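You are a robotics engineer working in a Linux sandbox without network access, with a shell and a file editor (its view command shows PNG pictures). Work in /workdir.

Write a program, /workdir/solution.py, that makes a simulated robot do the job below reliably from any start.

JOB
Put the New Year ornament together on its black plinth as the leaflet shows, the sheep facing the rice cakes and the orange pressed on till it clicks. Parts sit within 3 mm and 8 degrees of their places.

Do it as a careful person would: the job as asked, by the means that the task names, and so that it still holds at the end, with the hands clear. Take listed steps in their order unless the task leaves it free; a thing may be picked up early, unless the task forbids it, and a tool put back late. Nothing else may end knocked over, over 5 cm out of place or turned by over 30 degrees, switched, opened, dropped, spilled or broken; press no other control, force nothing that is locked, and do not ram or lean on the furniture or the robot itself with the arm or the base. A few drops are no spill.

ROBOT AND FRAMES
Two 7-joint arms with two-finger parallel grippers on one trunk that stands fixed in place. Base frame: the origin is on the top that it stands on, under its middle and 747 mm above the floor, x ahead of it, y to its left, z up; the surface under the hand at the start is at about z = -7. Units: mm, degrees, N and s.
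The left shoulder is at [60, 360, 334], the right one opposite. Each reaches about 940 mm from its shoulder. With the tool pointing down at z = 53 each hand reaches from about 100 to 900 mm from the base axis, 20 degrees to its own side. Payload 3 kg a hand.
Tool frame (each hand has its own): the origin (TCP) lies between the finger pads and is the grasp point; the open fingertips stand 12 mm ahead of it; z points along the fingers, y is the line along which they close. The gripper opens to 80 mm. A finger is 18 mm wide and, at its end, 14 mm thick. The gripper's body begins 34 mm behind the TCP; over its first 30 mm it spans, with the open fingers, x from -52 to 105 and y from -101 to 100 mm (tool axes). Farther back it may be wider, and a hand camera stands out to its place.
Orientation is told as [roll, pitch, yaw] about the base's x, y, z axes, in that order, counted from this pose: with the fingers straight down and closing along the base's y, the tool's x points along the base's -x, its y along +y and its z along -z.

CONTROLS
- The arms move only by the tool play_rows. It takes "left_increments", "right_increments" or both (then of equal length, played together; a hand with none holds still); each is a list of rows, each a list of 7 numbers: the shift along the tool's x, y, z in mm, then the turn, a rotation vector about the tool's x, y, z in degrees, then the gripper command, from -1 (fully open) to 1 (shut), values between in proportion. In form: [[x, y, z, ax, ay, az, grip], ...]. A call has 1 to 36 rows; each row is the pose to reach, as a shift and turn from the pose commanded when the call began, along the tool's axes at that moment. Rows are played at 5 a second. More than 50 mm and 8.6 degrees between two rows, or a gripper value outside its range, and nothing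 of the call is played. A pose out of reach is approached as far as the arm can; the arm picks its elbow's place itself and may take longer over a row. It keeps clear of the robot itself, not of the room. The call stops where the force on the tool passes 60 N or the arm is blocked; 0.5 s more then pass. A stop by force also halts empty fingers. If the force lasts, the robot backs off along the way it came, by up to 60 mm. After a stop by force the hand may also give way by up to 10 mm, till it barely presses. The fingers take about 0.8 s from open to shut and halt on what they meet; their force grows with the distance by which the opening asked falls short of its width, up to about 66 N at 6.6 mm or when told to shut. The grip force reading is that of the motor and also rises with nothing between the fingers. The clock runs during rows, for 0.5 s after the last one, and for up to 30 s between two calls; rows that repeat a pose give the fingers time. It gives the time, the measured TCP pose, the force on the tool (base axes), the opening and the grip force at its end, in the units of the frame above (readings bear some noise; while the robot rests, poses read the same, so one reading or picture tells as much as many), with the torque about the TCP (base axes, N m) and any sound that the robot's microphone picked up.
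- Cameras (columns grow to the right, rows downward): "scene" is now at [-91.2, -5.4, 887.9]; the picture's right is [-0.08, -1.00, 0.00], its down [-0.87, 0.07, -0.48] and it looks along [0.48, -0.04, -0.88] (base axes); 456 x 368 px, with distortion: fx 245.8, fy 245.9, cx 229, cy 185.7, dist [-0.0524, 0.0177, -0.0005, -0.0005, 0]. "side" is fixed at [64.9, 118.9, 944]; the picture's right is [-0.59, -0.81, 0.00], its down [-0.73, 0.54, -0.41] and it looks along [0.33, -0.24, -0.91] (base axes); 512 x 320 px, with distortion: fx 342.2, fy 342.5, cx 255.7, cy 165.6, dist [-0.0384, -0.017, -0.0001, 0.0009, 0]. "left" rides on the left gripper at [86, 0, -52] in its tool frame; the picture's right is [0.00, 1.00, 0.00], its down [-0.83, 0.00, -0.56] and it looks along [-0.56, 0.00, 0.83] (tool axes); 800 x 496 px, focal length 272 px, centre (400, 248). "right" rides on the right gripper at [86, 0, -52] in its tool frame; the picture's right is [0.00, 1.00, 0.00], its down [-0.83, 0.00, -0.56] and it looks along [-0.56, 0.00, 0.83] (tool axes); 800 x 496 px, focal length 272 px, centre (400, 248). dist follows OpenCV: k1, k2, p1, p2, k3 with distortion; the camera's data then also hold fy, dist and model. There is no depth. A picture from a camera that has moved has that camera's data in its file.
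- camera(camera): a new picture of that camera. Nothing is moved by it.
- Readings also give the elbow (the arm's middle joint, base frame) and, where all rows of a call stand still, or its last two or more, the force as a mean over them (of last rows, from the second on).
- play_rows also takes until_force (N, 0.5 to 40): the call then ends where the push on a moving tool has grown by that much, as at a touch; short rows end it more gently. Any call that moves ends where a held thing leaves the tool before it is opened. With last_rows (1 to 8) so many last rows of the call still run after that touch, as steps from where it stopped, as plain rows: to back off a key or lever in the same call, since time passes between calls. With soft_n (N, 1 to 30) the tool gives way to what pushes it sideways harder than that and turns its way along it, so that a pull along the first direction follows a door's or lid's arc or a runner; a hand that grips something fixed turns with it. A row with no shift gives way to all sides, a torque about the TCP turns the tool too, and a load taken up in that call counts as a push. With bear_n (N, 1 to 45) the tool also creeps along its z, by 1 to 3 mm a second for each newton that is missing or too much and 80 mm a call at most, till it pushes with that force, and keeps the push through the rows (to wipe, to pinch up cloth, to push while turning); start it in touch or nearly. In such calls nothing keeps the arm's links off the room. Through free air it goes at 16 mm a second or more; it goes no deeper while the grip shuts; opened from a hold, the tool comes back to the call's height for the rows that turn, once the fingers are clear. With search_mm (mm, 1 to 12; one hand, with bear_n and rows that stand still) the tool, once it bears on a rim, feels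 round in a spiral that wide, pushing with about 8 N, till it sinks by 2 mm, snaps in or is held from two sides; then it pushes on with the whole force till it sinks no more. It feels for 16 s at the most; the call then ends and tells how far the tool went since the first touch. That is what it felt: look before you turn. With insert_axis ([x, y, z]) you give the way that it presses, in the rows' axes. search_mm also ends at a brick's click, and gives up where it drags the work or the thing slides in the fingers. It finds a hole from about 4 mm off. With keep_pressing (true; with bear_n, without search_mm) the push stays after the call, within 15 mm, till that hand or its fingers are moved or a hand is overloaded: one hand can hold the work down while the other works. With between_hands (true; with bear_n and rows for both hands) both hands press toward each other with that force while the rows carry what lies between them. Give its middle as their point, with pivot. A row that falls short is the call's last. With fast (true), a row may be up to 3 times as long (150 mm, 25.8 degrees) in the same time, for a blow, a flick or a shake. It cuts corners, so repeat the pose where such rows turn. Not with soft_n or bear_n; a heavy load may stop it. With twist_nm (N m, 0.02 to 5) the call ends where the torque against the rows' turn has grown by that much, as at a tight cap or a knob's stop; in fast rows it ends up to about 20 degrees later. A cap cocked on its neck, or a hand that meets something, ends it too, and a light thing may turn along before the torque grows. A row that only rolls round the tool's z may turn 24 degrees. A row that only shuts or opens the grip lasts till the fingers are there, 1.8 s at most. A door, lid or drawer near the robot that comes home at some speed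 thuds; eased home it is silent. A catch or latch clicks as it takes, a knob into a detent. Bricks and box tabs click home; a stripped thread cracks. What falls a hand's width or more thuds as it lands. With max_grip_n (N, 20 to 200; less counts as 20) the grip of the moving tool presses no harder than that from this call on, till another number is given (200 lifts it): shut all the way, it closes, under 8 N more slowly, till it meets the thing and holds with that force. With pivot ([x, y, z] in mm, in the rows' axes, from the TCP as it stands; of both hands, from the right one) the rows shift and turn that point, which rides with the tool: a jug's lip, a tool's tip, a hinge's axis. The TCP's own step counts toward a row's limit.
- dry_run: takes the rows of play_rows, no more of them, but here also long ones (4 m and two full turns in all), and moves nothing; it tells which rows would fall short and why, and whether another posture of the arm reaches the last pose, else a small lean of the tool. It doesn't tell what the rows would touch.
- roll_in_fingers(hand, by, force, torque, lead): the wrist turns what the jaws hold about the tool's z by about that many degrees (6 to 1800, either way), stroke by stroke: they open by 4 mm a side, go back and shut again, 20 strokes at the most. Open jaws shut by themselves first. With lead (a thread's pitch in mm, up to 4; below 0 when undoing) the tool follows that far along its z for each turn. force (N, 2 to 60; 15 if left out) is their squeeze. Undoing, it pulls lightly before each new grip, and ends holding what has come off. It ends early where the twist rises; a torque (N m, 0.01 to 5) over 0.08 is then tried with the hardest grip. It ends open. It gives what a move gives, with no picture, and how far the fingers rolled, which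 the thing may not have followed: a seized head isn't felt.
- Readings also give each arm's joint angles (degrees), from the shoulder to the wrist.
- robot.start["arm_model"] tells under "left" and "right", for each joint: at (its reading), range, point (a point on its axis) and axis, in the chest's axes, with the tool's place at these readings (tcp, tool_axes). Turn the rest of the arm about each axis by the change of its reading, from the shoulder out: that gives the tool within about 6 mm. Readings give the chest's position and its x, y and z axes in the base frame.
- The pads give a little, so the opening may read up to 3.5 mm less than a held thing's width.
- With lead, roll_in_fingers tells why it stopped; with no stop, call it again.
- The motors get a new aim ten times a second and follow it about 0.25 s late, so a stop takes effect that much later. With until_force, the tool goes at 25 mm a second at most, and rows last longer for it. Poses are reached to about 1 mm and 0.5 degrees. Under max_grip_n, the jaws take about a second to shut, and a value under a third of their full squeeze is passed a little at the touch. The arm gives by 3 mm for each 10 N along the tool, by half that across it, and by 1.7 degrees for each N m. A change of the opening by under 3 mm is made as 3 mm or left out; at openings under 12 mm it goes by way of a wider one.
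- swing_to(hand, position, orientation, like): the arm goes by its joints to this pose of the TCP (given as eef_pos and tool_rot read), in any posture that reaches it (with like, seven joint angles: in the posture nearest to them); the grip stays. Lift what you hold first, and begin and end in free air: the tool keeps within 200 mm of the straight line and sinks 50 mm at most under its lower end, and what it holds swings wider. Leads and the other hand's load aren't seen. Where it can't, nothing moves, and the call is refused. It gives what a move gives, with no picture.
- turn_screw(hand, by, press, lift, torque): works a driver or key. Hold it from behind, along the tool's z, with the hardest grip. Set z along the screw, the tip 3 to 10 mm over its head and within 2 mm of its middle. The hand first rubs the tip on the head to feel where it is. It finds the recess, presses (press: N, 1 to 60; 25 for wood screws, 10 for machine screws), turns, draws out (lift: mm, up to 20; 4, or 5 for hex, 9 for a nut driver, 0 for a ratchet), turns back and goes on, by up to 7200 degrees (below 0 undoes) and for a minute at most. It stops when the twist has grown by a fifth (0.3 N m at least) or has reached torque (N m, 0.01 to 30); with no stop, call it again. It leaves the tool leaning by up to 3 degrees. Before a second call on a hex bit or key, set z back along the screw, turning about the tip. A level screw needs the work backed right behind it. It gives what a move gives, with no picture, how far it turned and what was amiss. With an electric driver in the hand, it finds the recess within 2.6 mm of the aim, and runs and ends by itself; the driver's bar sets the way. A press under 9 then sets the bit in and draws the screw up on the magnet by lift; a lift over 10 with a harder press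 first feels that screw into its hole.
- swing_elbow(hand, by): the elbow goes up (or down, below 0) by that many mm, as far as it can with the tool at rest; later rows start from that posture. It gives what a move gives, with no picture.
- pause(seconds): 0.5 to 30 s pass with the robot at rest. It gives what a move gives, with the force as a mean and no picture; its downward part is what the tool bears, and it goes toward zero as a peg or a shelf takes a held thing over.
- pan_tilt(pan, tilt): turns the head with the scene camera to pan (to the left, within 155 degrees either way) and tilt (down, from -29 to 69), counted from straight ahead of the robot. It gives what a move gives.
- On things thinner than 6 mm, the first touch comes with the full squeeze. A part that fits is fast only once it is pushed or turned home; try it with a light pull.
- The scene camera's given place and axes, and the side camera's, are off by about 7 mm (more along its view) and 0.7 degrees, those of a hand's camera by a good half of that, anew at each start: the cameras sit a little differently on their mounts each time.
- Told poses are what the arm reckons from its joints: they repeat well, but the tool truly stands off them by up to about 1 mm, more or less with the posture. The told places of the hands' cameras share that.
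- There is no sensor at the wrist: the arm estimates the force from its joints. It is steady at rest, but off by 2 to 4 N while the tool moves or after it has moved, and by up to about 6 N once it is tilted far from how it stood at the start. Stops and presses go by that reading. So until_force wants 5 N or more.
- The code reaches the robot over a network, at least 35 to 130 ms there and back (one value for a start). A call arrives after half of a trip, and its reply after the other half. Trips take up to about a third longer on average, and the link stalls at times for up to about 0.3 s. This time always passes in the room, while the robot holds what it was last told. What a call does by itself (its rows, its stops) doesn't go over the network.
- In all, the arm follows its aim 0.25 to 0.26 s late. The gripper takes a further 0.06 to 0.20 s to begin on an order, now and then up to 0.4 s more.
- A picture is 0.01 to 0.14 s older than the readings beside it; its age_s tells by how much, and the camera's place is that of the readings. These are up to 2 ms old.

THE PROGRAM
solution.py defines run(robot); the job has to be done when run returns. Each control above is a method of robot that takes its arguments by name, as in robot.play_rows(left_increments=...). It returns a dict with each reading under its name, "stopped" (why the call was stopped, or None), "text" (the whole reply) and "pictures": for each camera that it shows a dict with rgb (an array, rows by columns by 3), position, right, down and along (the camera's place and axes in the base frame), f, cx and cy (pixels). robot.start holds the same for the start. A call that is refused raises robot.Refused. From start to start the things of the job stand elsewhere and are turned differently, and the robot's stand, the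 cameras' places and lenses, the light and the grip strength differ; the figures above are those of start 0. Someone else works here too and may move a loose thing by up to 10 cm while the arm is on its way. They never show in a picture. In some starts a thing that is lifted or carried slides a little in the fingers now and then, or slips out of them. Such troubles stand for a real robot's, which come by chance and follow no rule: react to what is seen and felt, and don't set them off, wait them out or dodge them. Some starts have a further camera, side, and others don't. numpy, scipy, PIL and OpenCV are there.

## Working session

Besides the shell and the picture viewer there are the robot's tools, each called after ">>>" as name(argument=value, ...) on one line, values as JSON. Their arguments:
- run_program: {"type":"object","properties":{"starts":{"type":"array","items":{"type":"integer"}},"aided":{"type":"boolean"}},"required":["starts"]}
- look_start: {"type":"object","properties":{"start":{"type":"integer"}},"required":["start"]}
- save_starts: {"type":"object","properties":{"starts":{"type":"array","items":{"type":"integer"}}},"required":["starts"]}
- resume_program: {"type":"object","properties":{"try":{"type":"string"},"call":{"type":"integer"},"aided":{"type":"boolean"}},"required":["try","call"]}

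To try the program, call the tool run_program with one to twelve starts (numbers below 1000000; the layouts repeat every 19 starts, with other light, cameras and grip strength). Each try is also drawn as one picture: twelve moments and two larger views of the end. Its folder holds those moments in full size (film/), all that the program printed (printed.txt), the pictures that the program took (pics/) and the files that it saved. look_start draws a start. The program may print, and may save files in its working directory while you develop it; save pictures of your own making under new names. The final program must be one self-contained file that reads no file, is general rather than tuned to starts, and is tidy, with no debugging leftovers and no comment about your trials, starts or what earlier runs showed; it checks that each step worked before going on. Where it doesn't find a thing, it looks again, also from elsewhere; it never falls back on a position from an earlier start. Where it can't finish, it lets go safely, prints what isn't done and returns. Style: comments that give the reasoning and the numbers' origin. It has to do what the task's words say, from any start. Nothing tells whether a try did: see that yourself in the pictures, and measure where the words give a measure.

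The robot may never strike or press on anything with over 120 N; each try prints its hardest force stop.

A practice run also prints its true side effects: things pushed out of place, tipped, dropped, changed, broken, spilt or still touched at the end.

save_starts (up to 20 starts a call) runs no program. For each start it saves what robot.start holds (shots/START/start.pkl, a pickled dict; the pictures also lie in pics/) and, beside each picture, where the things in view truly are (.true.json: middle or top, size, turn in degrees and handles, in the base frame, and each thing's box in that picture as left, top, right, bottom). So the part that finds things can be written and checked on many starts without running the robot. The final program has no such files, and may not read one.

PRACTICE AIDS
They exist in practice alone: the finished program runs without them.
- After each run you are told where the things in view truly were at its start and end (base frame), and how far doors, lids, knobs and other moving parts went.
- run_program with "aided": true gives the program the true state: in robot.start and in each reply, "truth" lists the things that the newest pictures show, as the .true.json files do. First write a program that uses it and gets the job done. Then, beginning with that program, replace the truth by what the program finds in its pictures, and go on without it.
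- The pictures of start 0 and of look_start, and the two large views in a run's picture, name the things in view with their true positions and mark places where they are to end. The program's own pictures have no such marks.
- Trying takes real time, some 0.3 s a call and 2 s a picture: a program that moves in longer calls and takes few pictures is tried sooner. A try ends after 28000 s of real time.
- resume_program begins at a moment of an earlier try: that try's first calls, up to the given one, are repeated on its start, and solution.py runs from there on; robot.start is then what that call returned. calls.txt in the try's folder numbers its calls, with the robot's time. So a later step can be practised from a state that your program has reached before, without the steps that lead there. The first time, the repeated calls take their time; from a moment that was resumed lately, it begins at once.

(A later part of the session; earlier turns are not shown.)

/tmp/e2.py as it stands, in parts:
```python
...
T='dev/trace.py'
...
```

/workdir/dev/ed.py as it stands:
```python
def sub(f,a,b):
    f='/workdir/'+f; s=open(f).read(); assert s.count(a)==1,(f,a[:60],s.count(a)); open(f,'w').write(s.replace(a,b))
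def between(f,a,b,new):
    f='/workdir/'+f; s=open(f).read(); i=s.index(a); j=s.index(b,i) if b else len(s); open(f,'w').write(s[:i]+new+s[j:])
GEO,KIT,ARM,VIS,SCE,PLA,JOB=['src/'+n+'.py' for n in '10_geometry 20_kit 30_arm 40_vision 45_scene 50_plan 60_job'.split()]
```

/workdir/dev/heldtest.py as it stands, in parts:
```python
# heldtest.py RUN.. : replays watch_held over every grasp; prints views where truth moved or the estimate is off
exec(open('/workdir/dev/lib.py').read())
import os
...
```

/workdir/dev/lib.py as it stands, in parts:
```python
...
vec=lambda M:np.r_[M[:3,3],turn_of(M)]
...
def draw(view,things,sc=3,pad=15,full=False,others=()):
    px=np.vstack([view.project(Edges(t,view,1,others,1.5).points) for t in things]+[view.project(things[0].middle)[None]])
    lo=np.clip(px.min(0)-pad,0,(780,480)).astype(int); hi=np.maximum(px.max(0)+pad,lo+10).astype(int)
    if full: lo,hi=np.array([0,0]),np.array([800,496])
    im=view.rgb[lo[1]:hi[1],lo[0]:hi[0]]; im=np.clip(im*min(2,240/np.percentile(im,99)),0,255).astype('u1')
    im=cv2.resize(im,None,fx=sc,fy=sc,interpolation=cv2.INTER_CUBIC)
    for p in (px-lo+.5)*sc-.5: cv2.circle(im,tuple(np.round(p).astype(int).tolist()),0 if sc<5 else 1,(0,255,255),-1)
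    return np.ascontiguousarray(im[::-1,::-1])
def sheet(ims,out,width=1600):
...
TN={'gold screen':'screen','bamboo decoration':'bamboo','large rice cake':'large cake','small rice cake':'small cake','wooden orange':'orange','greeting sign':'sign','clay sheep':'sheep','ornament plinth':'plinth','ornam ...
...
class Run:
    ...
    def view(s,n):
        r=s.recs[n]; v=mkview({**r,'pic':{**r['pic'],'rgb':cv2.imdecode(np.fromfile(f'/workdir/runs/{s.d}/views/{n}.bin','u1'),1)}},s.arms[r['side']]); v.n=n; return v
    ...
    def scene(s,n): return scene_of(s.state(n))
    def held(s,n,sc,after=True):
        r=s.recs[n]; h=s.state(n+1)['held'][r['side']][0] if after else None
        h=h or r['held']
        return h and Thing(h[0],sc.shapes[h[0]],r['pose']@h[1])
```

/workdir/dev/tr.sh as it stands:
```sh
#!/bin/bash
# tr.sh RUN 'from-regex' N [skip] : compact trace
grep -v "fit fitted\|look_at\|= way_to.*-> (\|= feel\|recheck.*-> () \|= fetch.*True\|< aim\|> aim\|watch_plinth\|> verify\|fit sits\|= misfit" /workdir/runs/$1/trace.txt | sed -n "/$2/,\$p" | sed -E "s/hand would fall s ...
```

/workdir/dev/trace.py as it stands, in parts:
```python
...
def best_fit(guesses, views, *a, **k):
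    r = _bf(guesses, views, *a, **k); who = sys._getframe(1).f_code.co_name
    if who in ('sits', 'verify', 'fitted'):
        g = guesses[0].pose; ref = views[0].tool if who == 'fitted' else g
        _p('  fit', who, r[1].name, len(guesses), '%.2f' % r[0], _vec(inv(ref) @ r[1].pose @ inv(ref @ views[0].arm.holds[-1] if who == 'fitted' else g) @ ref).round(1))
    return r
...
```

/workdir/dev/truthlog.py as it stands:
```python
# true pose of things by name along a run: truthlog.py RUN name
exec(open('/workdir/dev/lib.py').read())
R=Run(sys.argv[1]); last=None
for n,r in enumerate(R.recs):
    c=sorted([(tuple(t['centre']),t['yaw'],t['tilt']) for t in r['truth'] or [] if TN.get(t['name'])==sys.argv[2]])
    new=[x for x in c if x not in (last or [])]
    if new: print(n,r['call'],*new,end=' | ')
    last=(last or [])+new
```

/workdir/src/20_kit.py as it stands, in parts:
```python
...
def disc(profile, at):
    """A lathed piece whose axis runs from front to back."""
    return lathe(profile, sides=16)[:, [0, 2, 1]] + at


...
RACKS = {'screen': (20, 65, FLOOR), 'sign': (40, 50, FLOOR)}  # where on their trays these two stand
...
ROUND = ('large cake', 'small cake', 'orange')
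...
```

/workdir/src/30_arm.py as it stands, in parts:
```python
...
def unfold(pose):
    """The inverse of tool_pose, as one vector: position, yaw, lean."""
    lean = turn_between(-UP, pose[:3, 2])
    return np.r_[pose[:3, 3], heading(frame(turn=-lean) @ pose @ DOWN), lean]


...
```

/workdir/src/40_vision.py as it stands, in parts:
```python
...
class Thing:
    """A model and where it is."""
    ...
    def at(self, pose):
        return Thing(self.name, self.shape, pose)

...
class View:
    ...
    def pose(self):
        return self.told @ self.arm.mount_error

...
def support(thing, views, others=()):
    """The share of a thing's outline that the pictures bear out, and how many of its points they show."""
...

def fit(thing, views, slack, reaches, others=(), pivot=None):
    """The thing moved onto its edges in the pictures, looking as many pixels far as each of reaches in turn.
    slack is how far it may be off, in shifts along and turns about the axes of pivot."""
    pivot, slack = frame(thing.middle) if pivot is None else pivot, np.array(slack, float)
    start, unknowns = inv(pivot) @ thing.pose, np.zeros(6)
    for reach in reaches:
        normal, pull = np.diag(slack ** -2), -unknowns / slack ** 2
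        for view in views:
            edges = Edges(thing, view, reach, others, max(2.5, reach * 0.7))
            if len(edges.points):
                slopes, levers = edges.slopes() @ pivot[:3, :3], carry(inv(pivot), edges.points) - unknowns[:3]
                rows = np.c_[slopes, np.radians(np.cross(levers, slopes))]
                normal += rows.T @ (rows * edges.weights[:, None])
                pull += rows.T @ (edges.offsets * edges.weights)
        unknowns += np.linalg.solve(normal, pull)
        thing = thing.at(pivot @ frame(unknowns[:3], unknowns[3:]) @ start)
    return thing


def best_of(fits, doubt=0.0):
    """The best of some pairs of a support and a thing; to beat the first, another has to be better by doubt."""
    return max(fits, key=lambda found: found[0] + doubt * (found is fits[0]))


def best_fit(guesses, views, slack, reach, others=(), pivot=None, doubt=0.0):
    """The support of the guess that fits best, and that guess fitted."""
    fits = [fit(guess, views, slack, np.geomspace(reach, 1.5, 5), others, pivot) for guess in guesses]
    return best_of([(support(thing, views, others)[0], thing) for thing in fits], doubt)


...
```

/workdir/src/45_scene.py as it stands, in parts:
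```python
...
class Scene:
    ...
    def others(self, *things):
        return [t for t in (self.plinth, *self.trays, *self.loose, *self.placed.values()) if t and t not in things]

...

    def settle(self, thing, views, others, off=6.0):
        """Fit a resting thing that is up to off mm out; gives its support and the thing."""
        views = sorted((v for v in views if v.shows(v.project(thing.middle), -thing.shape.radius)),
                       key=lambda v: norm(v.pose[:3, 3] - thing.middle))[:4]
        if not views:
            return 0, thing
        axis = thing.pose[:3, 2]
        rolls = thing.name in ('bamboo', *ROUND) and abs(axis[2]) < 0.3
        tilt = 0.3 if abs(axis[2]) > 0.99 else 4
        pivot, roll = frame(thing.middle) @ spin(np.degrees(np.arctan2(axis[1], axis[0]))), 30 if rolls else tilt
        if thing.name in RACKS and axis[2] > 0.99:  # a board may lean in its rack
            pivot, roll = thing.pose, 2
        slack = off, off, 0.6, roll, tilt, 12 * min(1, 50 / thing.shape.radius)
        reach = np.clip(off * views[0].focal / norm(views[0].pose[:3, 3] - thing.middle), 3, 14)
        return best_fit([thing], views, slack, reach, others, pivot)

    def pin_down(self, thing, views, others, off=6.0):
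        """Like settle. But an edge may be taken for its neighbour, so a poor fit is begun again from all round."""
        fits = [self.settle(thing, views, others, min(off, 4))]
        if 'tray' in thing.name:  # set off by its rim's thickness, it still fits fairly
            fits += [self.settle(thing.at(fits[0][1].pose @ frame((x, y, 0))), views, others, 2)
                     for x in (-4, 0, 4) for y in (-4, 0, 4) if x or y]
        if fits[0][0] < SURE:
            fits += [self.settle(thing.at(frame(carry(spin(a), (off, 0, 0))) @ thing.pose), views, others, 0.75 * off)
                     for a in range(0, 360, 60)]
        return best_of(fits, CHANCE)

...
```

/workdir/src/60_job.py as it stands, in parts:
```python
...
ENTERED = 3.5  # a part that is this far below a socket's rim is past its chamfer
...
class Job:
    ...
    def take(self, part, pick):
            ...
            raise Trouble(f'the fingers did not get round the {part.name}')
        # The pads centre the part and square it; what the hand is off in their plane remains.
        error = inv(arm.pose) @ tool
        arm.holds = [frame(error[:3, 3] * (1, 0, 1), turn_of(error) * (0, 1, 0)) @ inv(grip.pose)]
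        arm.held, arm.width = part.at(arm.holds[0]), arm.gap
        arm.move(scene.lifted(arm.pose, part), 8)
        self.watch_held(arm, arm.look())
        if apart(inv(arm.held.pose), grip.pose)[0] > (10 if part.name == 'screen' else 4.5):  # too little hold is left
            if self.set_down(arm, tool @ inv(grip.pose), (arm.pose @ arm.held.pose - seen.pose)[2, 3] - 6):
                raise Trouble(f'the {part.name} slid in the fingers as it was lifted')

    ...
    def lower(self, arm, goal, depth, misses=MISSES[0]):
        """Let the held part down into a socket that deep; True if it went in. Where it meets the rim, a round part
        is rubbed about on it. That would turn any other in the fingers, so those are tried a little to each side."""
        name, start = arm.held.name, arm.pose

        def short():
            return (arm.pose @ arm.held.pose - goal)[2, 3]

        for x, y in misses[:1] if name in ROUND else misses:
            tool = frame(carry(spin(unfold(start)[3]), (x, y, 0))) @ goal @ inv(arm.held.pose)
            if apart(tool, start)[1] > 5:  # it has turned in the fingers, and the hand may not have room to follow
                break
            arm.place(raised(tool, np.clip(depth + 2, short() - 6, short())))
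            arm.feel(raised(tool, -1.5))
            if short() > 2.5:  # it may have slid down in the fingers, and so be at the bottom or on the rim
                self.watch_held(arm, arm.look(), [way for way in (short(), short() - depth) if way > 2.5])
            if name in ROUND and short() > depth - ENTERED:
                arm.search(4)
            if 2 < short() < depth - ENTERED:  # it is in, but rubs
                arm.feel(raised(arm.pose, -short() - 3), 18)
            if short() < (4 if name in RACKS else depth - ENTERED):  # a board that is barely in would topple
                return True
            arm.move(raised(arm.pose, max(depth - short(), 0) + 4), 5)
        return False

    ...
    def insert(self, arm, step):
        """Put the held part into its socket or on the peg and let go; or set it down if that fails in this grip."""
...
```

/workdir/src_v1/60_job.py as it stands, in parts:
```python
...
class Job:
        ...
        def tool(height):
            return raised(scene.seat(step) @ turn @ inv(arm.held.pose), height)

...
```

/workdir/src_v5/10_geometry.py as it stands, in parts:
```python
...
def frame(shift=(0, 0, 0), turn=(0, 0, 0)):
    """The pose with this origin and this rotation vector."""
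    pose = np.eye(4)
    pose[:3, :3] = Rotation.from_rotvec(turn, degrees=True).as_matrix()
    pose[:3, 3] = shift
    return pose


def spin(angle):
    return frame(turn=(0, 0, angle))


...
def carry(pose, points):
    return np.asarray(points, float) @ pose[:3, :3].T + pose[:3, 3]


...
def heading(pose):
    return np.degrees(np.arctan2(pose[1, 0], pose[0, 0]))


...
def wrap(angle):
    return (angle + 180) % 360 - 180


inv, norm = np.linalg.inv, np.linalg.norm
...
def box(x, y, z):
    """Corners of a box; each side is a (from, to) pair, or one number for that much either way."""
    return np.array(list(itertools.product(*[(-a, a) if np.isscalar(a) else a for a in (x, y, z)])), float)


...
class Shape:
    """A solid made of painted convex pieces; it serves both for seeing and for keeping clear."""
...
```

```bash
cd /workdir && export OMP_NUM_THREADS=1 OPENBLAS_NUM_THREADS=1 && python3 - <<'E'
import sys; sys.path.insert(0,'/workdir/dev')
from ed import *
sub(JOB,"        name, start = arm.held.name, arm.pose\n","        name, start, entered = arm.held.name, arm.pose, max(depth - ENTERED, 3)\n")
sub(JOB,"if name in ROUND and short() > depth - ENTERED:","if name in ROUND and short() > entered:")
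sub(JOB,"if 2 < short() < depth - ENTERED:","if 2 < short() < entered:")
sub(JOB,"(4 if name in RACKS else depth - ENTERED)","(4 if name in RACKS else entered)")
sub(JOB,"(arm.pose @ arm.held.pose - seen.pose)[2, 3] - 6):","max((arm.pose @ arm.held.pose - seen.pose)[2, 3] - 6, 0)):")
E
W=160 dev/tr.sh 021_start35 '> do sheep' 30 12 | grep -v "bring\|way_to"; W=160 dev/tr.sh 021_start46 '> do orange' 14 12| grep -v "bring\|way_to"; python3 dev/truthlog.py 021_start50 plinth; python3 dev/truthlog.py 021_start40 sheep;  W=160 dev/tr.sh 021_start40 '> do sheep' 22 | grep -v "way_to"
```

```text
 360 112 play l 5 [-3.5 -3.9 17.2 0 -0.2 0.1 1 ] uf8.0 | pos [370.8, 96.0, 54.1] F [2.0, -3.6, -1.0] gap 19.4 50.2 | 
 361 113 = watch_held left view82 -> 0.23 [ 3.9 0.04 28.44 -0.06 -0.13 15.17 0 ]
 361 113 > lower left [ 365.3 101.4 14.1 -163 -158.7 -48.6 0 ] 6.52 [7]
 363 113 play l 6 [-2.8 -2.3 9.4 0.1 0.1 0 1 ] uf8.0 | pos [370.5, 96.3, 43.9] F [0.8, -1.7, -0.1] gap 19.4 50.2 | TOUCH 
 364 113 play l 3 [-1.4 -1.3 4.9 0 0 0 1 ] uf18 | pos [370.7, 96.3, 43.8] F [-2.4, 1.0, 14.5] gap 19.4 50.1 | 
 364 113 < lower -> True 
 365 113 play l 2 [ 0 0 0 0 0 0 0.2] {} | pos [370.7, 96.4, 43.7] F [1.2, -2.0, -1.8] gap 30.6 0.0 | 
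 366 113 MISS left [-0.5 -1 4.7 0.1 -0.5 -0.1] [ 54.2 14.8 -16 135.8 11.7 51 48 ]
 368 113 > inspect
 374 116 < inspect -> True 
 374 116 > finish
 267 88 play r 5 [-0.9 -0.1 18.8 -0.3 -0.1 0.4 1 ] uf8.0 | pos [280.0, 85.9, 120.5] F [0.2, -1.2, 1.5] gap 26.4 35.0 | 
 268 88 = watch_held right view64 -> 0.41 [-0.14 -0.21 22.57 0.03 0.03 0.37 0 ]
 268 88 > lower right [280.1 85.7 82.3 65.4 0 0 0 ] 9.46 [7]
 270 88 play r 7 [0 -0.1 12.8 0.5 0.1 0.3 1 ] uf8.0 | pos [280.3, 86.3, 106.2] F [-0.2, -1.2, 5.4] gap 26.4 35.0 | 
 270 88 < lower -> True 
 270 88 > press right (22)
 271 88 play r 7 [-0.1 0 13.8 0 0 0 1 ] uf22 | pos [281.0, 88.0, 99.0] F [-2.2, -3.3, 21.0] gap 26.2 35.1 | ['heard: snap']
 272 88 play r 2 [0 0 0 0 0 0 0.1] {} | pos [280.9, 87.6, 99.0] F [0.0, -0.5, 0.5] gap 37.1 0.0 | 
 273 88 MISS right [-1.6 -0.6 9.3 0 0 0 ] [ 59.8 7.3 3.9 138.5 -0.6 33.4 -181 ]
 275 89 > do sign
 282 89 > take sign[ 440.8 247.8 -0.1 0.2 -0.5 -106.6] Pick(left [ 11 -30 0 137 0 73 -96.] grip[ -1.3 0 54.9 0 0 -15 0 ] w5.7)
 286 89 settle sign (view67) 0.73 [-1.15 -0.09 -0.11 -0.22 0.01 0.92]
 288 89 settle sign (view67, view68) 0.70 [-0.94 -0.54 -0.38 -0.54 0.02 0.31]
 290 89 play l 9 [-0.5 -0.6 24.5 0.1 0.1 0 0.6] uf8.0 | pos [440.8, 249.7, 55.1] F [-1.7, 0.3, 3.2] gap 18.0 0.0 | 
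0 12 ((260.0, -5.0, 44.0), -127.0, 0) | 25 114 ((260.0, -6.0, 44.0), -127.0, 0) | 41 203 ((262.0, -5.0, 44.0), -127.0, 0) | 65 316 ((263.0, -4.0, 44.0), -127.0, 0) | 0 11 ((293.0, -253.0, 13.0), 52.0, 0) | 94 398 ((292.0, -252.0, 13.0), 51.0, 0) | 100 419 ((293.0, -252.0, 43.0), 50.0, 0) | 101 423 ((227.0, -27.0, 194.0), 164.0, 11) | 102 425 ((227.0, -27.0, 65.0), 164.0, 11) | 103 427 ((227.0, -27.0, 48.0), 165.0, 11) | 104 434 ((227.0, -31.0, 32.0), 165.0, 0) |  378 135 > do sheep
 383 136 > take sheep[ 294.8 -249.8 -5.7 -0.2 0.1 52.1] Pick(left [ 93 -30 -30 137 0 73 109.] grip[ 2 0 29.6 0 0 0 0 ] w21.4)
 387 136 settle sheep (view92) 0.49 [-0.65 0.12 0.36 0.02 0.01 -0.21]
 389 137 settle sheep (view92, view93) 0.50 [-0.87 0.19 0.63 0.03 -0.01 -0.24]
 391 137 play l 9 [ 0.4 0.5 25.2 0.1 -0.1 0.2 0.2] uf8.0 | pos [294.6, -248.6, 24.3] F [-1.5, -1.0, 1.2] gap 33.9 0.0 | 
 392 137 play l 2 [ 0 0 0 0 0 0 1.] {} | pos [294.6, -248.6, 24.3] F [-1.3, -1.0, 1.7] gap 20.9 61.1 | 
 393 137 play l 4 [ 0.1 -0.1 -30 0 0 0 1 ] {} | pos [294.5, -248.9, 53.2] F [-0.7, 0.2, -1.3] gap 0.0 46.5 | the held thing left the tool; the commanded p 
 394 137 play l 2 [ 0 0 0 0 0 0 0.2] {} | pos [294.8, -248.9, 53.0] F [-0.8, -0.3, -0.9] gap 31.0 0.1 | 
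 394 137 ! take the sheep slipped out of the fingers
 394 137 ! fetch the sheep slipped out of the fingers
 394 137 > look_round
 404 141 = find sheep map -> (0.42, sheep[ 294.8 -249.9 -6 0 0.1 51.2]) 
 408 142 > take sheep[ 294.8 -249.9 -6 0 0.1 51.2] Pick(left [ 69 -30 0 137 0 73 -60.] grip[ 2 0 33.6 180 0 0 0 ] w21.4)
 412 143 settle sheep (view98) 0.42 [-0.95 0.58 0.01 -0.01 0.02 -0.21]
 414 143 settle sheep (view98, view99) 0.40 [-0.99 0.81 -0.26 0 0.04 -0.46]
 416 143 play l 9 [ 0.4 0.8 25.4 -0.1 -0.2 0.2 0.2] uf8.0 | pos [295.0, -249.0, 26.8] F [1.4, -1.3, 0.0] gap 33.1 0.0 | 
 417 143 play l 2 [ 0 0 0 0 0 0 1.] {} | pos [295.1, -248.9, 26.7] F [1.3, -1.4, -0.5] gap 20.6 60.7 | 
 419 144 = watch_held left view100 -> 0.29 [ 2.08 -0.25 32.84 179.46 -0.21 0.02 0 ]
 419 144 > insert left sheep
 423 144 = watch_held left view101 -> 0.35 [ 1.66 -0.09 32.82 179.82 -0.06 0.16 0 ]
 424 144 = bring left ((0, [223.3 -29.4 13.1 -15.3 0 0 0 ]), (1.80, [223.2 -29.8 14.5 -15.3 165.9 -45.3 0 ]), (2.10, [223.2 -29.7 15.1 -15.3 163 -44.5 0 ]), (2.
 425 145 = watch_held left view102 -> 0.29 [ 1.67 0.1 32.67 179.9 -0.07 0.21 0 ]
```

```bash
cd /workdir && export OMP_NUM_THREADS=1 OPENBLAS_NUM_THREADS=1 && cat > dev/lean.py <<'E'
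# lean.py RUN.. : when did a placed part (or the plinth) truly move/tilt?
exec(open('/workdir/dev/lib.py').read())
for d in sys.argv[1:]:
    R=Run(d); last={}; out=[]
    for n,r in enumerate(R.recs):
        st=r['state']
        for t in r['truth'] or []:
            nm=TN.get(t['name'])
            if nm in ('screen','sign') and nm in [p[0] for p in st['placed']]:
                if t['tilt']!=last.get(nm,0): out.append('%s t%d v%d k%d'%(nm[:3],t['tilt'],n,len(st['placed'])))
                last[nm]=t['tilt']
            if nm=='plinth':
                if nm in last and norm(np.subtract(t['centre'],last[nm]))>1.5: out.append('pl %.0f v%d k%d'%(norm(np.subtract(t['centre'],last[nm])),n,len(st['placed'])))
                last[nm]=t['centre']
    if out: print(d,' | '.join(out))
E
python3 dev/lean.py $(ls runs | grep "^019\|^02[01]" | grep -v 020_start35)
```

```text
019_start16 sig t1 v80 k7 | sig t0 v88 k8
019_start21 pl 3 v67 k6
019_start24 pl 65 v3 k0 | scr t3 v31 k1 | scr t4 v71 k6 | scr t0 v92 k8
019_start27 pl 57 v3 k0 | pl 17 v4 k0
019_start28 scr t4 v25 k1 | sig t1 v73 k7 | sig t0 v74 k7 | scr t0 v86 k8
020_start26 pl 52 v3 k0 | pl 2 v72 k6
020_start34 scr t2 v25 k1 | scr t3 v66 k6 | scr t0 v90 k8
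020_start36 sig t1 v80 k7 | sig t0 v95 k8
020_start37 sig t1 v102 k8
021_start40 scr t4 v26 k1 | scr t0 v109 k8
021_start42 scr t4 v27 k1 | scr t0 v95 k8
021_start43 scr t1 v33 k1 | scr t0 v34 k2
021_start48 scr t1 v24 k1 | scr t0 v25 k1
021_start50 pl 2 v41 k3
```

```bash
cd /workdir && export OMP_NUM_THREADS=1 OPENBLAS_NUM_THREADS=1 && for r in 021_start40 021_start42 019_start28 019_start24 020_start34 021_start41 021_start44 021_start46 021_start47; do echo $r; sed -n '/> do screen/,/> do bamboo/p' runs/$r/trace.txt | grep -v "fit fitted\|= feel\|watch_plinth\|aim\|verify\|< lower\|do bamboo"| tail -5 | sed -E "s/the force on the tool changed by as much as w/TOUCH/; s/\{'until_force': ([0-9.]+)\}/uf\1/; s/ +/ /g; s/\. / /g" | cut -c1-150; done
```

```text
021_start40
 109 71 play r 9 [ 0.2 0.3 16.1 0.4 0.1 -0.3 1 ] uf8.0 | pos [272.6, -138.8, 111.3] F [0.7, 0.8, 1.0] gap 5.8 61.1 | TOUCH 
 110 72 = watch_held right view25 -> 0.37 [ 3.23 0.45 86.15 -179.81 0.13 0.38 -0 ]
 115 72 play r 9 [ 0.5 -0.6 16.2 0.3 -0.4 -0.3 1 ] uf8.0 | pos [270.2, -138.2, 100.6] F [0.1, -1.6, 4.8] gap 5.8 60.8 | TOUCH 
 116 72 play r 2 [ 0 -0 0 0 -0 0 0.6] {} | pos [269.2, -138.1, 100.5] F [1.2, -1.4, 0.9] gap 16.8 0.0 | 
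 118 73 = misfit screen view26 -> [ -0 0.3 0.5 -171 -175.2 -13.7 0 ] 
021_start42
 113 79 play r 8 [-3.4 -0.2 14.4 -0.2 0.3 0.1 1 ] uf8.0 | pos [304.9, -47.9, 114.0] F [0.6, 0.2, 0.5] gap 5.6 28.3 | TOUCH 
 114 80 = watch_held right view26 -> 0.40 [ -0.39 0.01 86.18 180 -0.4 -14.64 0 ]
 119 80 play r 8 [-4 -0.2 14.6 -0.1 -0.3 -0 1 ] uf8.0 | pos [303.6, -47.7, 103.9] F [1.4, -0.2, 2.3] gap 5.6 27.8 | TOUCH 
 120 80 play r 2 [-0 0 -0 -0 -0 -0 0.6] {} | pos [303.6, -47.7, 103.8] F [1.9, 0.4, 1.5] gap 16.6 0.1 | 
 122 81 = misfit screen view27 -> [ -0.1 0.3 0.2 177.7 -175.4 3.7 0 ] 
019_start28
 111 47 = watch_held left view24 -> 0.45 [-0.01 -0.23 86.28 -0.02 0.1 0.07 -0 ]
 111 47 > lower left [199.2 -64.5 15.6 -76.7 0 0 0 ] 11.78
 115 47 play l 8 [-0 0.8 15.5 0.2 0.4 0.4 1 ] uf8.0 | pos [199.2, -65.3, 102.9] F [0.3, 0.7, 2.2] gap 6.0 45.2 | TOUCH 
 116 47 play l 2 [ 0 0 0 -0 -0 0 0.6] {} | pos [199.2, -65.2, 102.8] F [0.9, 1.3, 2.0] gap 17.0 0.1 | 
 118 47 = misfit screen view25 -> [ 0.1 -0.5 0.2 172.8 175.1 -11.1 0 ] 
019_start24
 129 57 = watch_held right view30 -> 0.37 [ 0.04 0.02 85.66 0.09 0.09 0.32 -0 ]
 129 57 > lower right [268 10.3 18.1 143.4 0 0 0 ] 11.75
 132 57 play r 8 [ 0 -0.4 15.3 0.3 0 0.1 1 ] uf8.0 | pos [268.1, 10.5, 104.1] F [-1.3, 1.5, 3.4] gap 6.1 42.4 | 
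 133 57 play r 2 [ 0 0 0 -0 -0 -0 0.6] {} | pos [267.9, 9.7, 102.0] F [0.3, 1.3, -0.4] gap 16.7 0.1 | 
 135 57 = misfit screen view31 -> [ -0 0.3 0.1 -176.3 -177.3 -5.8 0 ] 
020_start34
 111 51 = misfit screen view25 -> None 
 112 51 = way_to right [271.5 -9.8 174.1 87.4 0 -0 0 ] -> (([276.3 97.4 183.6 -2.7 0.1 0.3 -0 ]), [12], ([271.5 -9.8 174.1 87.4 0 -0 0 ])) 
 116 51 = look_at right [273.9 44.2 50.1] -> view26 
 116 51 = recheck (view26) -> () 
 116 51 = misfit screen view26 -> [ -0.1 0.1 -0.4 -178.2 177.8 3.1 -0 ] 
021_start41
 122 123 = watch_held right view28 -> 0.46 [ 0.09 0.16 87.27 -0.14 -0.24 0.27 0 ]
 122 123 > lower right [ 290.2 -104.7 12 29.7 0 0 0 ] 11.52 [7]
 125 123 play r 8 [ 0.1 -0 15.2 -0.2 0.1 -0.4 1 ] uf8.0 | pos [291.0, -103.6, 99.2] F [2.4, 1.7, -2.0] gap 5.7 64.2 | TOUCH 
 126 123 play r 2 [ 0 0 -0 -0 0 0 0.6] {} | pos [290.7, -104.7, 99.2] F [1.7, 1.9, -1.8] gap 16.6 0.1 | 
 128 123 = misfit screen view29 -> [ 0.1 0.1 -0.1 38.9 59.9 -169.5 0 ] 
021_start44
 105 70 = watch_held right view24 -> 0.51 [ 0.99 -0.21 82.38 -179.96 0.11 -0.23 0 ]
 105 70 > lower right [322.8 -77.9 16.2 74.2 0 0 0 ] 11.34 [7]
 109 70 play r 8 [ 0.5 0.5 15.5 0.3 0 0.4 1 ] uf8.0 | pos [322.3, -78.7, 99.2] F [0.3, -2.0, 2.2] gap 5.6 36.9 | TOUCH 
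 110 70 play r 2 [-0 -0 0 -0 0 -0 0.6] {} | pos [322.3, -78.7, 99.1] F [0.4, -2.0, 1.3] gap 16.4 0.1 | 
 112 71 = misfit screen view25 -> [ -0 -0 -0.1 -40.9 62.9 168.5 -0 ] 
021_start46
 108 64 = watch_held left view24 -> 0.51 [-0.18 0.19 83.48 -0.01 0.25 -0.26 0 ]
 108 64 > lower left [302.5 27.4 12.5 20.6 0 0 0 ] 11.35 [7]
 112 64 play l 8 [-0.5 0.2 14.5 -0 0 0.4 1 ] uf8.0 | pos [302.4, 27.3, 96.1] F [1.6, 1.8, 5.3] gap 5.6 35.4 | 
 113 64 play l 2 [-0 0 0 -0 0 0 0.6] {} | pos [302.3, 27.4, 96.1] F [1.9, 1.3, 1.4] gap 16.7 0.1 | 
 115 64 = misfit screen view25 -> [ 0.1 -0.2 -0.2 -162.5 177.7 27.6 -0 ] 
021_start47
 110 74 = watch_held left view24 -> 0.58 [-0.45 0.27 86.8 -0.12 -0.1 0.14 0 ]
 110 74 > lower left [199.3 -64.6 16.1 -76.6 0 0 0 ] 11.80 [7]
 112 74 play l 8 [-0.2 0.2 15.2 -0 -0.2 -0.1 1 ] uf8.0 | pos [199.2, -65.1, 102.8] F [-0.4, -0.4, 1.5] gap 5.9 28.7 | 
 113 74 play l 2 [ 0 -0 -0 -0 0 0 0.6] {} | pos [199.1, -65.0, 102.7] F [0.1, -0.7, -0.5] gap 16.9 0.2 | 
 115 74 = misfit screen view25 -> [ -0 0.1 -0.2 132 -164.4 73.1 0 ] 
```

```bash
cd /workdir && export OMP_NUM_THREADS=1 OPENBLAS_NUM_THREADS=1 && cat dev/stats.py; W=150 dev/tr.sh 021_start40 '> do screen' 20 | grep -v bring; W=150 dev/tr.sh 021_start42 '> do screen' 20 | grep -v bring;  python3 dev/truthlog.py 021_start40 screen | sed 's/\.0//g'; echo;  python3 dev/truthlog.py 021_start42 screen | sed 's/\.0//g'
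```

```text
# per-step summary of runs: S=search(shift) R=rub X=lower failed P=put_down !=trouble v=sits false
import sys,re
for d in sys.argv[1:]:
    out=[]
    for l in open(f'/workdir/runs/{d}/trace.txt'):
        if m:=re.search(r'> do (\w+)',l): out.append('| '+m[1][:3])
        elif 'search_mm' in l: m=re.search(r'first touch: (\[.*?\])',l); out.append('S'+(m[1].replace(' ','') if m else '?'))
        elif "'until_force': 18" in l: out.append('R')
        elif '< lower -> False' in l: out.append('X')
        elif '> put_down' in l: out.append('P')
        elif '= bring' in l and '-> None' in l: out.append('b0')
        elif '> look_round' in l: out.append('!')
        elif '> search_table' in l: out.append('T')
        elif '> press_from' in l: out.append('ABOVE')
        elif '= sits' in l and 'False' in l: out.append('v')
        elif 'MISS' in l: out.append('MISS')
        elif '> inspect' in l: out.append('| insp')
    print(d,' '.join(out),l.split()[:2])
 77 62 > do screen
 81 63 > take screen[ 384.4 -365.4 0.4 -0.3 0.1 -77.4] Pick(right [ -25 -30 30 137 0 73 -103.] grip[ 0 0 86.3 180 0 0 0 ] w5.9)
 84 63 settle screen (view18) 0.57 [0.33 0.76 0.01 0.26 0.01 0.1 ]
 86 64 settle screen (view18, view19) 0.42 [2.87 0.85 0.05 0.1 0.02 0.24]
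 88 64 play r 9 [-0.6 -0.9 25.7 -0.1 0.2 -0.1 0.6] uf8.0 | pos [386.2, -368.0, 86.6] F [0.1, -1.3, 1.3] gap 18.3 0.1 | 
 89 64 play r 2 [ 0 0 0 0 0 0 1.] {} | pos [386.3, -368.1, 86.6] F [0.3, -1.3, 1.9] gap 5.8 60.6 | 
 91 65 = watch_held right view20 -> 0.54 [ 0.71 0.3 86.1 -179.56 0.05 -0.06 0 ]
 91 65 > insert right screen
 95 66 = watch_held right view21 -> 0.42 [ 0.66 0.27 86.08 -179.66 -0.02 0.26 0 ]
 97 67 = watch_held right view22 -> 0.42 [ 0.5 0.16 86.33 -179.56 0.03 -0.13 0 ]
 98 67 play r 6 [ 0.2 -0.6 20.4 -0.2 -0.1 -0.2 1 ] uf8.0 | pos [273.6, -139.6, 116.2] F [0.3, -0.9, 1.6] gap 5.8 60.9 | 
 99 69 = watch_held right view23 -> 0.30 [ 0.52 0.22 86.02 -179.71 0.27 0.27 0 ]
 99 69 > lower right [ 274.4 -138.9 13.2 -15.3 0 0 0 ] 11.77 [7]
 103 69 play r 8 [ 0.2 0.9 15.4 0.2 -0.3 0.3 1 ] uf8.0 | pos [274.7, -139.3, 111.8] F [-0.3, 0.7, 0.4] gap 5.8 60.6 | TOUCH 
 104 71 = watch_held right view24 -> 0.36 [ 3.35 0.45 86.1 -179.81 0.14 0.36 0 ]
 109 71 play r 9 [ 0.2 0.3 16.1 0.4 0.1 -0.3 1 ] uf8.0 | pos [272.6, -138.8, 111.3] F [0.7, 0.8, 1.0] gap 5.8 61.1 | TOUCH 
 110 72 = watch_held right view25 -> 0.37 [ 3.23 0.45 86.15 -179.81 0.13 0.38 0 ]
 115 72 play r 9 [ 0.5 -0.6 16.2 0.3 -0.4 -0.3 1 ] uf8.0 | pos [270.2, -138.2, 100.6] F [0.1, -1.6, 4.8] gap 5.8 60.8 | TOUCH 
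 115 72 < lower -> True 
 81 74 > do screen
 85 75 > take screen[ 361.3 -330.9 4.5 -0.3 0 -86.4] Pick(right [ 37 -30 -30 137 0 73 -81.] grip[ -0.8 0 86.1 180 0 -15 0 ] w5.7)
 88 75 settle screen (view19) 0.64 [ 1.37 -0.1 -0.08 0.25 0.01 -0.02]
 90 75 settle screen (view19, view20) 0.60 [ 1.39 -0.05 -0.07 0.26 0 0 ]
 92 75 play r 9 [ 0.4 0.3 25.3 0.1 -0.4 0 0.6] uf8.0 | pos [362.0, -331.6, 90.5] F [1.3, -0.3, 0.0] gap 17.9 0.0 | 
 93 75 play r 2 [0 0 0 0 0 0 1.] {} | pos [362.0, -331.6, 90.6] F [1.2, -0.3, 0.1] gap 5.6 28.1 | 
 95 75 = watch_held right view21 -> 0.56 [ -0.19 0.17 86.23 179.96 -0.14 -14.79 0 ]
 95 75 > insert right screen
 99 76 = watch_held right view22 -> 0.42 [ -0.12 0.41 86.2 -179.96 -0.02 -15.05 0 ]
 101 77 = watch_held right view23 -> 0.40 [ -0.06 0.02 86.21 -179.96 -0.2 -14.85 0 ]
 102 77 play r 5 [-4.8 -0.3 18.7 -0.1 0.2 -0.1 1 ] uf8.0 | pos [303.7, -48.8, 120.0] F [1.2, 0.1, 0.8] gap 5.6 27.5 | 
 103 78 = watch_held right view24 -> 0.42 [ -0.33 0.22 86.24 -179.94 -0.27 -14.8 0 ]
 103 78 > lower right [303.6 -48 16.7 -15.9 0 0 0 ] 11.35 [7]
 107 78 play r 8 [-3.4 0 15.4 -0.2 0.1 0 1 ] uf8.0 | pos [304.6, -48.1, 114.5] F [1.0, 0.3, 0.5] gap 5.6 28.0 | TOUCH 
 108 79 = watch_held right view25 -> 0.40 [ -0.16 0.24 86.17 179.98 -0.27 -14.63 0 ]
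 113 79 play r 8 [-3.4 -0.2 14.4 -0.2 0.3 0.1 1 ] uf8.0 | pos [304.9, -47.9, 114.0] F [0.6, 0.2, 0.5] gap 5.6 28.3 | TOUCH 
 114 80 = watch_held right view26 -> 0.40 [ -0.39 0.01 86.18 180 -0.4 -14.64 0 ]
 119 80 play r 8 [-4 -0.2 14.6 -0.1 -0.3 0 1 ] uf8.0 | pos [303.6, -47.7, 103.9] F [1.4, -0.2, 2.3] gap 5.6 27.8 | TOUCH 
 119 80 < lower -> True 
0 11 ((385, -365, 55), -77, 0) | 20 91 ((386, -364, 85), -77, 0) | 21 95 ((275, -140, 161), 165, 0) | 22 97 ((277, -140, 105), 165, 0) | 23 99 ((276, -140, 85), 165, 0) | 24 104 ((278, -140, 81), 165, 0) | 25 110 ((276, -139, 80), 165, 1) | 26 118 ((275, -135, 69), 165, 4) | 109 460 ((274, -139, 69), 165, 0) | 
0 11 ((361, -331, 57), -86, 0) | 21 95 ((361, -330, 87), -86, 0) | 22 99 ((305, -49, 160), 164, 0) | 23 101 ((304, -49, 106), 164, 0) | 24 103 ((304, -49, 87), 164, 1) | 25 108 ((305, -48, 82), 164, 0) | 26 114 ((306, -48, 81), 164, 1) | 27 122 ((305, -44, 71), 164, 4) | 43 195 ((305, -45, 71), 164, 4) | 95 426 ((304, -48, 71), 164, 0) | 
```

```bash
cd /workdir && export OMP_NUM_THREADS=1 OPENBLAS_NUM_THREADS=1 && cat > /tmp/a.py <<'E'
exec(open('/workdir/dev/lib.py').read())
R=Run('021_start40'); sc=R.scene(17); part=[p for p in sc.loose if p.name=='screen'][0]; sc.loose.remove(part)
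v=[R.view(18),R.view(19)]
s,seen=sc.pin_down(part,v[:1],sc.others(),4)
for dx in np.arange(-3,4.1,1):
    g=seen.at(seen.pose@frame((dx,0,0)))
    print(dx,[ (round(float(a),2),vec(inv(seen.pose)@b.pose).round(1)) for a,b in [best_fit([g],w,(.3,.3,.5,.5,.3,1),3,sc.others()) for w in (v[:1],v[1:],v)]])
sheet([draw(w,[seen],2,40) for w in v],'/workdir/v/a.png')
E
python3 /tmp/a.py
```

```text
-3.0 [(0.55, array([-3. ,  0.1, -0. ,  0.1,  0. ,  0. ])), (0.41, array([-3. ,  0.2,  0. , -0.1, -0. ,  0.1])), (0.36, array([-3. ,  0.2, -0. ,  0.1,  0.1,  0. ]))]
-2.0 [(0.55, array([-2. ,  0.1, -0. ,  0.1,  0. ,  0. ])), (0.39, array([-2. ,  0.2,  0. , -0.1, -0. ,  0.1])), (0.36, array([-2. ,  0.2, -0. ,  0.1,  0. ,  0. ]))]
-1.0 [(0.59, array([-1. ,  0.1, -0. ,  0. ,  0. ,  0. ])), (0.41, array([-0.9,  0.2, -0. , -0.1, -0. ,  0.1])), (0.39, array([-1. ,  0.2, -0. ,  0.1,  0.1,  0. ]))]
0.0 [(0.57, array([-0.,  0., -0.,  0.,  0.,  0.])), (0.48, array([ 0. ,  0.2,  0. , -0.1,  0. ,  0.1])), (0.38, array([-0. ,  0.1, -0. ,  0.1,  0.1,  0. ]))]
1.0 [(0.61, array([ 1. , -0. , -0.1, -0. , -0. , -0. ])), (0.48, array([ 1. ,  0.2,  0. , -0.1, -0. ,  0.1])), (0.4, array([ 1. ,  0.1, -0.1,  0.1,  0. , -0. ]))]
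2.0 [(0.62, array([ 2. , -0.1,  0. , -0. , -0. , -0. ])), (0.46, array([ 2. ,  0.2,  0. , -0.2, -0. ,  0.1])), (0.44, array([ 2. ,  0.1, -0. ,  0.1,  0. , -0. ]))]
3.0 [(0.62, array([ 3. , -0.1,  0. , -0. ,  0. , -0.1])), (0.49, array([ 3. ,  0.1,  0.1, -0.2, -0.1,  0. ])), (0.42, array([ 2.9,  0.1,  0. ,  0. ,  0.1, -0. ]))]
4.0 [(0.59, array([ 4. , -0.2, -0. , -0.1, -0. , -0.1])), (0.48, array([ 4.1,  0.1,  0. , -0.2, -0.1, -0. ])), (0.39, array([ 4., -0., -0., -0.,  0., -0.]))]
```

View /workdir/v/a.png

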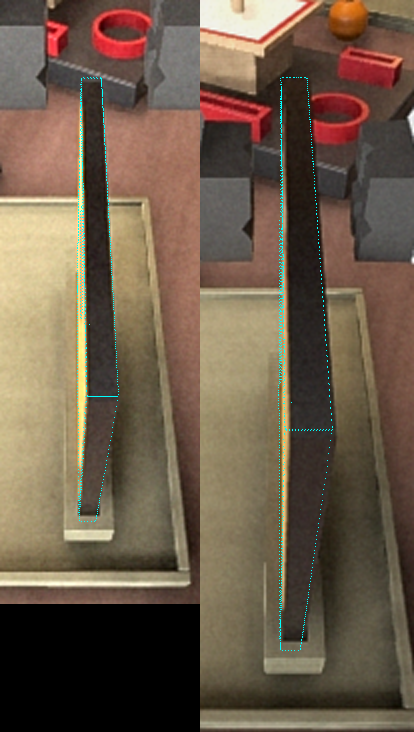

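```bash
cd /workdir && export OMP_NUM_THREADS=1 OPENBLAS_NUM_THREADS=1 && cat > dev/picktest.py <<'E'
# picktest.py RUN.. : error of the pose used at each pick (replayed), against the truth
exec(open('/workdir/dev/lib.py').read())
import re
S=collections.defaultdict(list)
for d in sys.argv[1:]:
    R=Run(d); tr=open(f'/workdir/runs/{d}/trace.txt').read()
    for name,a,b in re.findall(r'settle ([a-z ]+) \(view(\d+), view(\d+)\)',tr):
        a,b=int(a),int(b); sc=R.scene(a-1); v=[R.view(a),R.view(b)]
        c=[t for t in R.recs[a]['truth'] or [] if TN.get(t['name'])==name]
        if not c: continue
        part=min((p for p in sc.loose if p.name==name),key=lambda p:norm(p.middle-v[1].tool[:3,3])); sc.loose.remove(part)
        t=min(c,key=lambda t:norm(t['centre']-part.middle))
        if t['tilt']>5: continue
        s,seen=sc.pin_down(part,v,sc.others(),4); off=(-3.3*sc.scale*(name=='sheep'),0,t['size'][2]/2)
        e=[carry(spin(-unfold(v[1].tool)[3]),carry(p.pose,off)-t['centre']) for p in (part,seen)]
        S[name].append(np.r_[e[0],e[1]])
for k,v in S.items(): v=np.array(v); print(k,len(v),'mean',v.mean(0),'sd',v.std(0),'max',np.abs(v).max(0))
print(np.array(S['screen'])[:,[0,3]].T.round(1))
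E
python3 dev/picktest.py $(ls runs | grep ^021) ; grep -n "[^_]fit(" src/*.py | cut -c1-120; python3 - <<'E'
import sys; sys.path.insert(0,'/workdir/dev')
from ed import *
between(VIS,'def fit(thing','        normal, pull = np.diag','''def fit(thing, views, slack, reach, others=(), pivot=None, shift=(0, 0, 0)):
    """The thing moved onto its edges in the pictures, which are looked for that many pixels far at first; gives its
    support, and the thing. slack is how far it may be off, in shifts along and turns about the axes of pivot.
    The fit begins with the shift, of which it keeps only as much as the edges call for."""
    pivot, slack = frame(thing.middle) if pivot is None else pivot, np.array(slack, float)
    start, unknowns = inv(pivot) @ thing.pose, np.r_[shift, np.zeros(3)]
    thing = thing.at(pivot @ frame(shift) @ start)
    for reach in np.geomspace(reach, 1.5, 5):
''')
sub(VIS,"""unknowns[3:]) @ start)
    return thing
""","""unknowns[3:]) @ start)
    return support(thing, views, others)[0], thing
""")
sub(VIS,"""    fits = [fit(guess, views, slack, np.geomspace(reach, 1.5, 5), others, pivot) for guess in guesses]
    return best_of([(support(thing, views, others)[0], thing) for thing in fits], doubt)
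""","""    return best_of([fit(guess, views, slack, reach, others, pivot) for guess in guesses], doubt)
""")
sub(SCE,"def settle(self, thing, views, others, off=6.0):","def settle(self, thing, views, others, off=6.0, shift=(0, 0, 0)):")
sub(SCE,"return best_fit([thing], views, slack, reach, others, pivot)","return fit(thing, views, slack, reach, others, pivot, shift)")
sub(SCE,"""            fits += [self.settle(thing.at(frame(carry(spin(a), (off, 0, 0))) @ thing.pose), views, others, 0.75 * off)
                     for a in range(0, 360, 60)]
""","""            fits += [self.settle(thing, views, others, 0.75 * off, carry(spin(a), (0, off, 0))) for a in range(0, 360, 60)]
""")
E
python3 dev/picktest.py $(ls runs | grep ^021)
```

```text
screen 12 mean [ 0.07  0.12  0.98 -0.85  0.02  0.96] sd [0.43 0.5  0.73 0.86 0.42 0.64] max [0.86 1.21 2.25 3.06 0.86 2.04]
bamboo 24 mean [ 0.16 -0.04  0.66  0.04  0.01  0.43] sd [0.53 0.54 0.54 0.43 0.63 0.49] max [1.19 1.24 1.48 0.75 1.48 1.15]
large cake 13 mean [-0.76  2.2   0.23 -0.86  2.04  0.31] sd [3.35 6.76 0.46 3.44 6.97 0.42] max [12.29 25.55  0.98 12.7  26.11  1.08]
small cake 12 mean [-0.1   0.07  0.23  0.    0.13  0.3 ] sd [0.62 0.37 0.87 0.42 0.37 0.78] max [1.23 0.83 2.25 0.6  0.71 2.1 ]
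orange 11 mean [ 0.11 -0.01  0.49 -0.   -0.36  0.3 ] sd [0.25 0.56 0.47 0.37 0.5  0.59] max [0.7  0.94 1.13 0.61 1.09 1.3 ]
sign 10 mean [ 0.13  0.09  0.71 -0.54 -0.05  0.74] sd [0.55 0.46 0.57 0.47 0.42 0.61] max [1.01 0.8  1.79 1.61 0.76 2.31]
sheep 14 mean [0.25 0.03 0.45 0.03 0.04 0.65] sd [0.33 0.48 0.75 0.45 0.57 0.76] max [0.94 0.92 1.49 0.83 1.4  1.62]
[[ 0.6 -0.2  0.5  0.2  0.9  0.2  0.3 -0.4  0.2 -0.4 -0.5 -0.4]
 [-1.1 -3.1 -0.1 -1.1  0.6 -0.7  0.2 -1.  -0.8 -1.2 -1.  -0.9]]
src/40_vision.py:179:def fit(thing, views, slack, reaches, others=(), pivot=None):
src/40_vision.py:205:    fits = [fit(guess, views, slack, np.geomspace(reach, 1.5, 5), others, pivot) for guess in guess
src/60_job.py:228:    def misfit(self, step, view):
src/60_job.py:246:        scene, views, errors = self.scene, list(views), [self.misfit(step, view) for view in views]
src/60_job.py:252:            errors.append(self.misfit(step, view))
src/60_job.py:389:                if sits(step, [self.misfit(step, arm.look())]):
src/60_job.py:516:        errors = [error for error in (self.misfit(STEPS[0], view) for view in views) if error is not N
screen 12 mean [ 0.07  0.12  0.98 -0.77  0.    0.95] sd [0.43 0.5  0.73 0.67 0.43 0.63] max [0.86 1.21 2.25 2.05 0.86 2.04]
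bamboo 24 mean [ 0.16 -0.04  0.66  0.04  0.01  0.43] sd [0.53 0.54 0.54 0.43 0.63 0.49] max [1.19 1.24 1.48 0.75 1.48 1.15]
large cake 13 mean [-0.76  2.2   0.23 -0.86  2.04  0.31] sd [3.35 6.76 0.46 3.44 6.97 0.42] max [12.29 25.55  0.98 12.7  26.11  1.08]
small cake 12 mean [-0.1   0.07  0.23  0.    0.13  0.3 ] sd [0.62 0.37 0.87 0.42 0.37 0.78] max [1.23 0.83 2.25 0.6  0.71 2.1 ]
orange 11 mean [ 0.11 -0.01  0.49 -0.   -0.36  0.3 ] sd [0.25 0.56 0.47 0.37 0.5  0.59] max [0.7  0.94 1.13 0.61 1.09 1.3 ]
sign 10 mean [ 0.13  0.09  0.71 -0.54 -0.05  0.74] sd [0.55 0.46 0.57 0.47 0.42 0.61] max [1.01 0.8  1.79 1.61 0.76 2.31]
sheep 14 mean [0.25 0.03 0.45 0.03 0.04 0.65] sd [0.33 0.48 0.75 0.45 0.57 0.76] max [0.94 0.92 1.49 0.83 1.4  1.62]
[[ 0.6 -0.2  0.5  0.2  0.9  0.2  0.3 -0.4  0.2 -0.4 -0.5 -0.4]
 [-1.1 -2.1 -0.1 -1.1  0.6 -0.7  0.2 -1.  -0.8 -1.2 -1.  -0.9]]
```

```bash
cd /workdir && export OMP_NUM_THREADS=1 OPENBLAS_NUM_THREADS=1 && cat > /tmp/a.py <<'E'
exec(open('/workdir/dev/lib.py').read())
import re,os
C=[]
for d in sorted(os.listdir('/workdir/runs')):
    if d[:3] not in ('019','020','021') or d in ('020_start35','020_start37','020_start40'): continue
    R=Run(d); tr=open(f'/workdir/runs/{d}/trace.txt').read()
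    for name,a,b in re.findall(r'settle (screen|sign) \(view(\d+), view(\d+)\)',tr):
        a,b=int(a),int(b); sc=R.scene(a-1); v=[R.view(a),R.view(b)]
        c=[t for t in R.recs[a]['truth'] or [] if TN.get(t['name'])==name]
        if not c: continue
        part=[p for p in sc.loose if p.name==name][0]; sc.loose.remove(part)
        if abs(wrap(2*(heading(part.pose)-unfold(v[1].tool)[3])))>20 or norm(part.middle-c[0]['centre'])>5: continue
        if name==sys.argv[1]: C.append((sc,part,v,c[0]))
def board2(half,height,t): return np.vstack([box(half, t, (1.8, height)), box(half - 1.8, 1.2, (0, 1.8))])
for t,g,h in (3,.05,0),(3.05,.05,0),(3.1,.05,0),(3,.15,0),(3,.3,0),(3,.05,.7),(3.05,.05,.7):
    E=[]
    for sc,part,v,tr in C:
        M=[('wood',board2(14,64+h,t))] if part.name=='sign' else [('black', board2(50, 114.9+h,t)), ('gloss', box(50, t, (114.9+h, 115+h))), ('gold', box(47.2, t+g, (3, 112))),('red', disc([(16.2, -t-g-.05), (16.2, t+g+.05)], (0, 0, 90.5)))]
        p=Thing(part.name,Shape(M,sc.scale),part.pose); s,seen=sc.pin_down(p,v,sc.others(),4)
        E.append([*carry(spin(-unfold(v[1].tool)[3]),carry(seen.pose,(0,0,tr['size'][2]/2))-tr['centre']),s,(seen.pose[2,3]-sc.table)/sc.scale,tr['size'][2]/sc.scale,tr['foot_top_z'][0]-sc.table,tr['size'][0]/sc.scale])
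    print(sys.argv[1],len(E),t,g,h,np.mean(E,0),np.std(E,0)[:3],flush=True)
E
python3 /tmp/a.py sign > /tmp/c1.txt & python3 /tmp/a.py screen; wait; cat /tmp/c1.txt
```

```text
screen 28 3 0.05 0 [ -0.64   0.01   0.39   0.63   6.38 114.84   5.8   99.77] [0.66 0.46 0.82]
screen 28 3.05 0.05 0 [ -0.41   0.03   0.29   0.63   6.28 114.84   5.8   99.77] [0.63 0.45 0.82]
screen 28 3.1 0.05 0 [ -0.21   0.04   0.21   0.62   6.19 114.84   5.8   99.77] [0.62 0.45 0.83]
screen 28 3 0.15 0 [ -0.52   0.01   0.37   0.63   6.36 114.84   5.8   99.77] [0.63 0.44 0.82]
screen 28 3 0.3 0 [ -0.43   0.04   0.32   0.58   6.31 114.84   5.8   99.77] [0.63 0.43 0.82]
screen 28 3 0.05 0.7 [ -0.91   0.03   0.29   0.63   6.28 114.84   5.8   99.77] [0.68 0.47 0.82]
screen 28 3.05 0.05 0.7 [ -0.75   0.04   0.19   0.62   6.18 114.84   5.8   99.77] [0.68 0.47 0.82]
sign 21 3 0.05 0 [-0.61  0.05  0.48  0.74  6.42 63.91  5.79 27.77] [0.66 0.36 0.72]
sign 21 3.05 0.05 0 [-0.5   0.05  0.38  0.74  6.32 63.91  5.79 27.77] [0.71 0.34 0.72]
sign 21 3.1 0.05 0 [-0.36  0.05  0.28  0.74  6.21 63.91  5.79 27.77] [0.75 0.34 0.72]
sign 21 3 0.15 0 [-0.61  0.05  0.48  0.74  6.42 63.91  5.79 27.77] [0.66 0.36 0.72]
sign 21 3 0.3 0 [-0.61  0.05  0.48  0.74  6.42 63.91  5.79 27.77] [0.66 0.36 0.72]
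sign 21 3 0.05 0.7 [-1.11  0.04  0.36  0.73  6.3  63.91  5.79 27.77] [0.64 0.36 0.78]
sign 21 3.05 0.05 0.7 [-0.98  0.04  0.25  0.74  6.19 63.91  5.79 27.77] [0.69 0.34 0.79]
```

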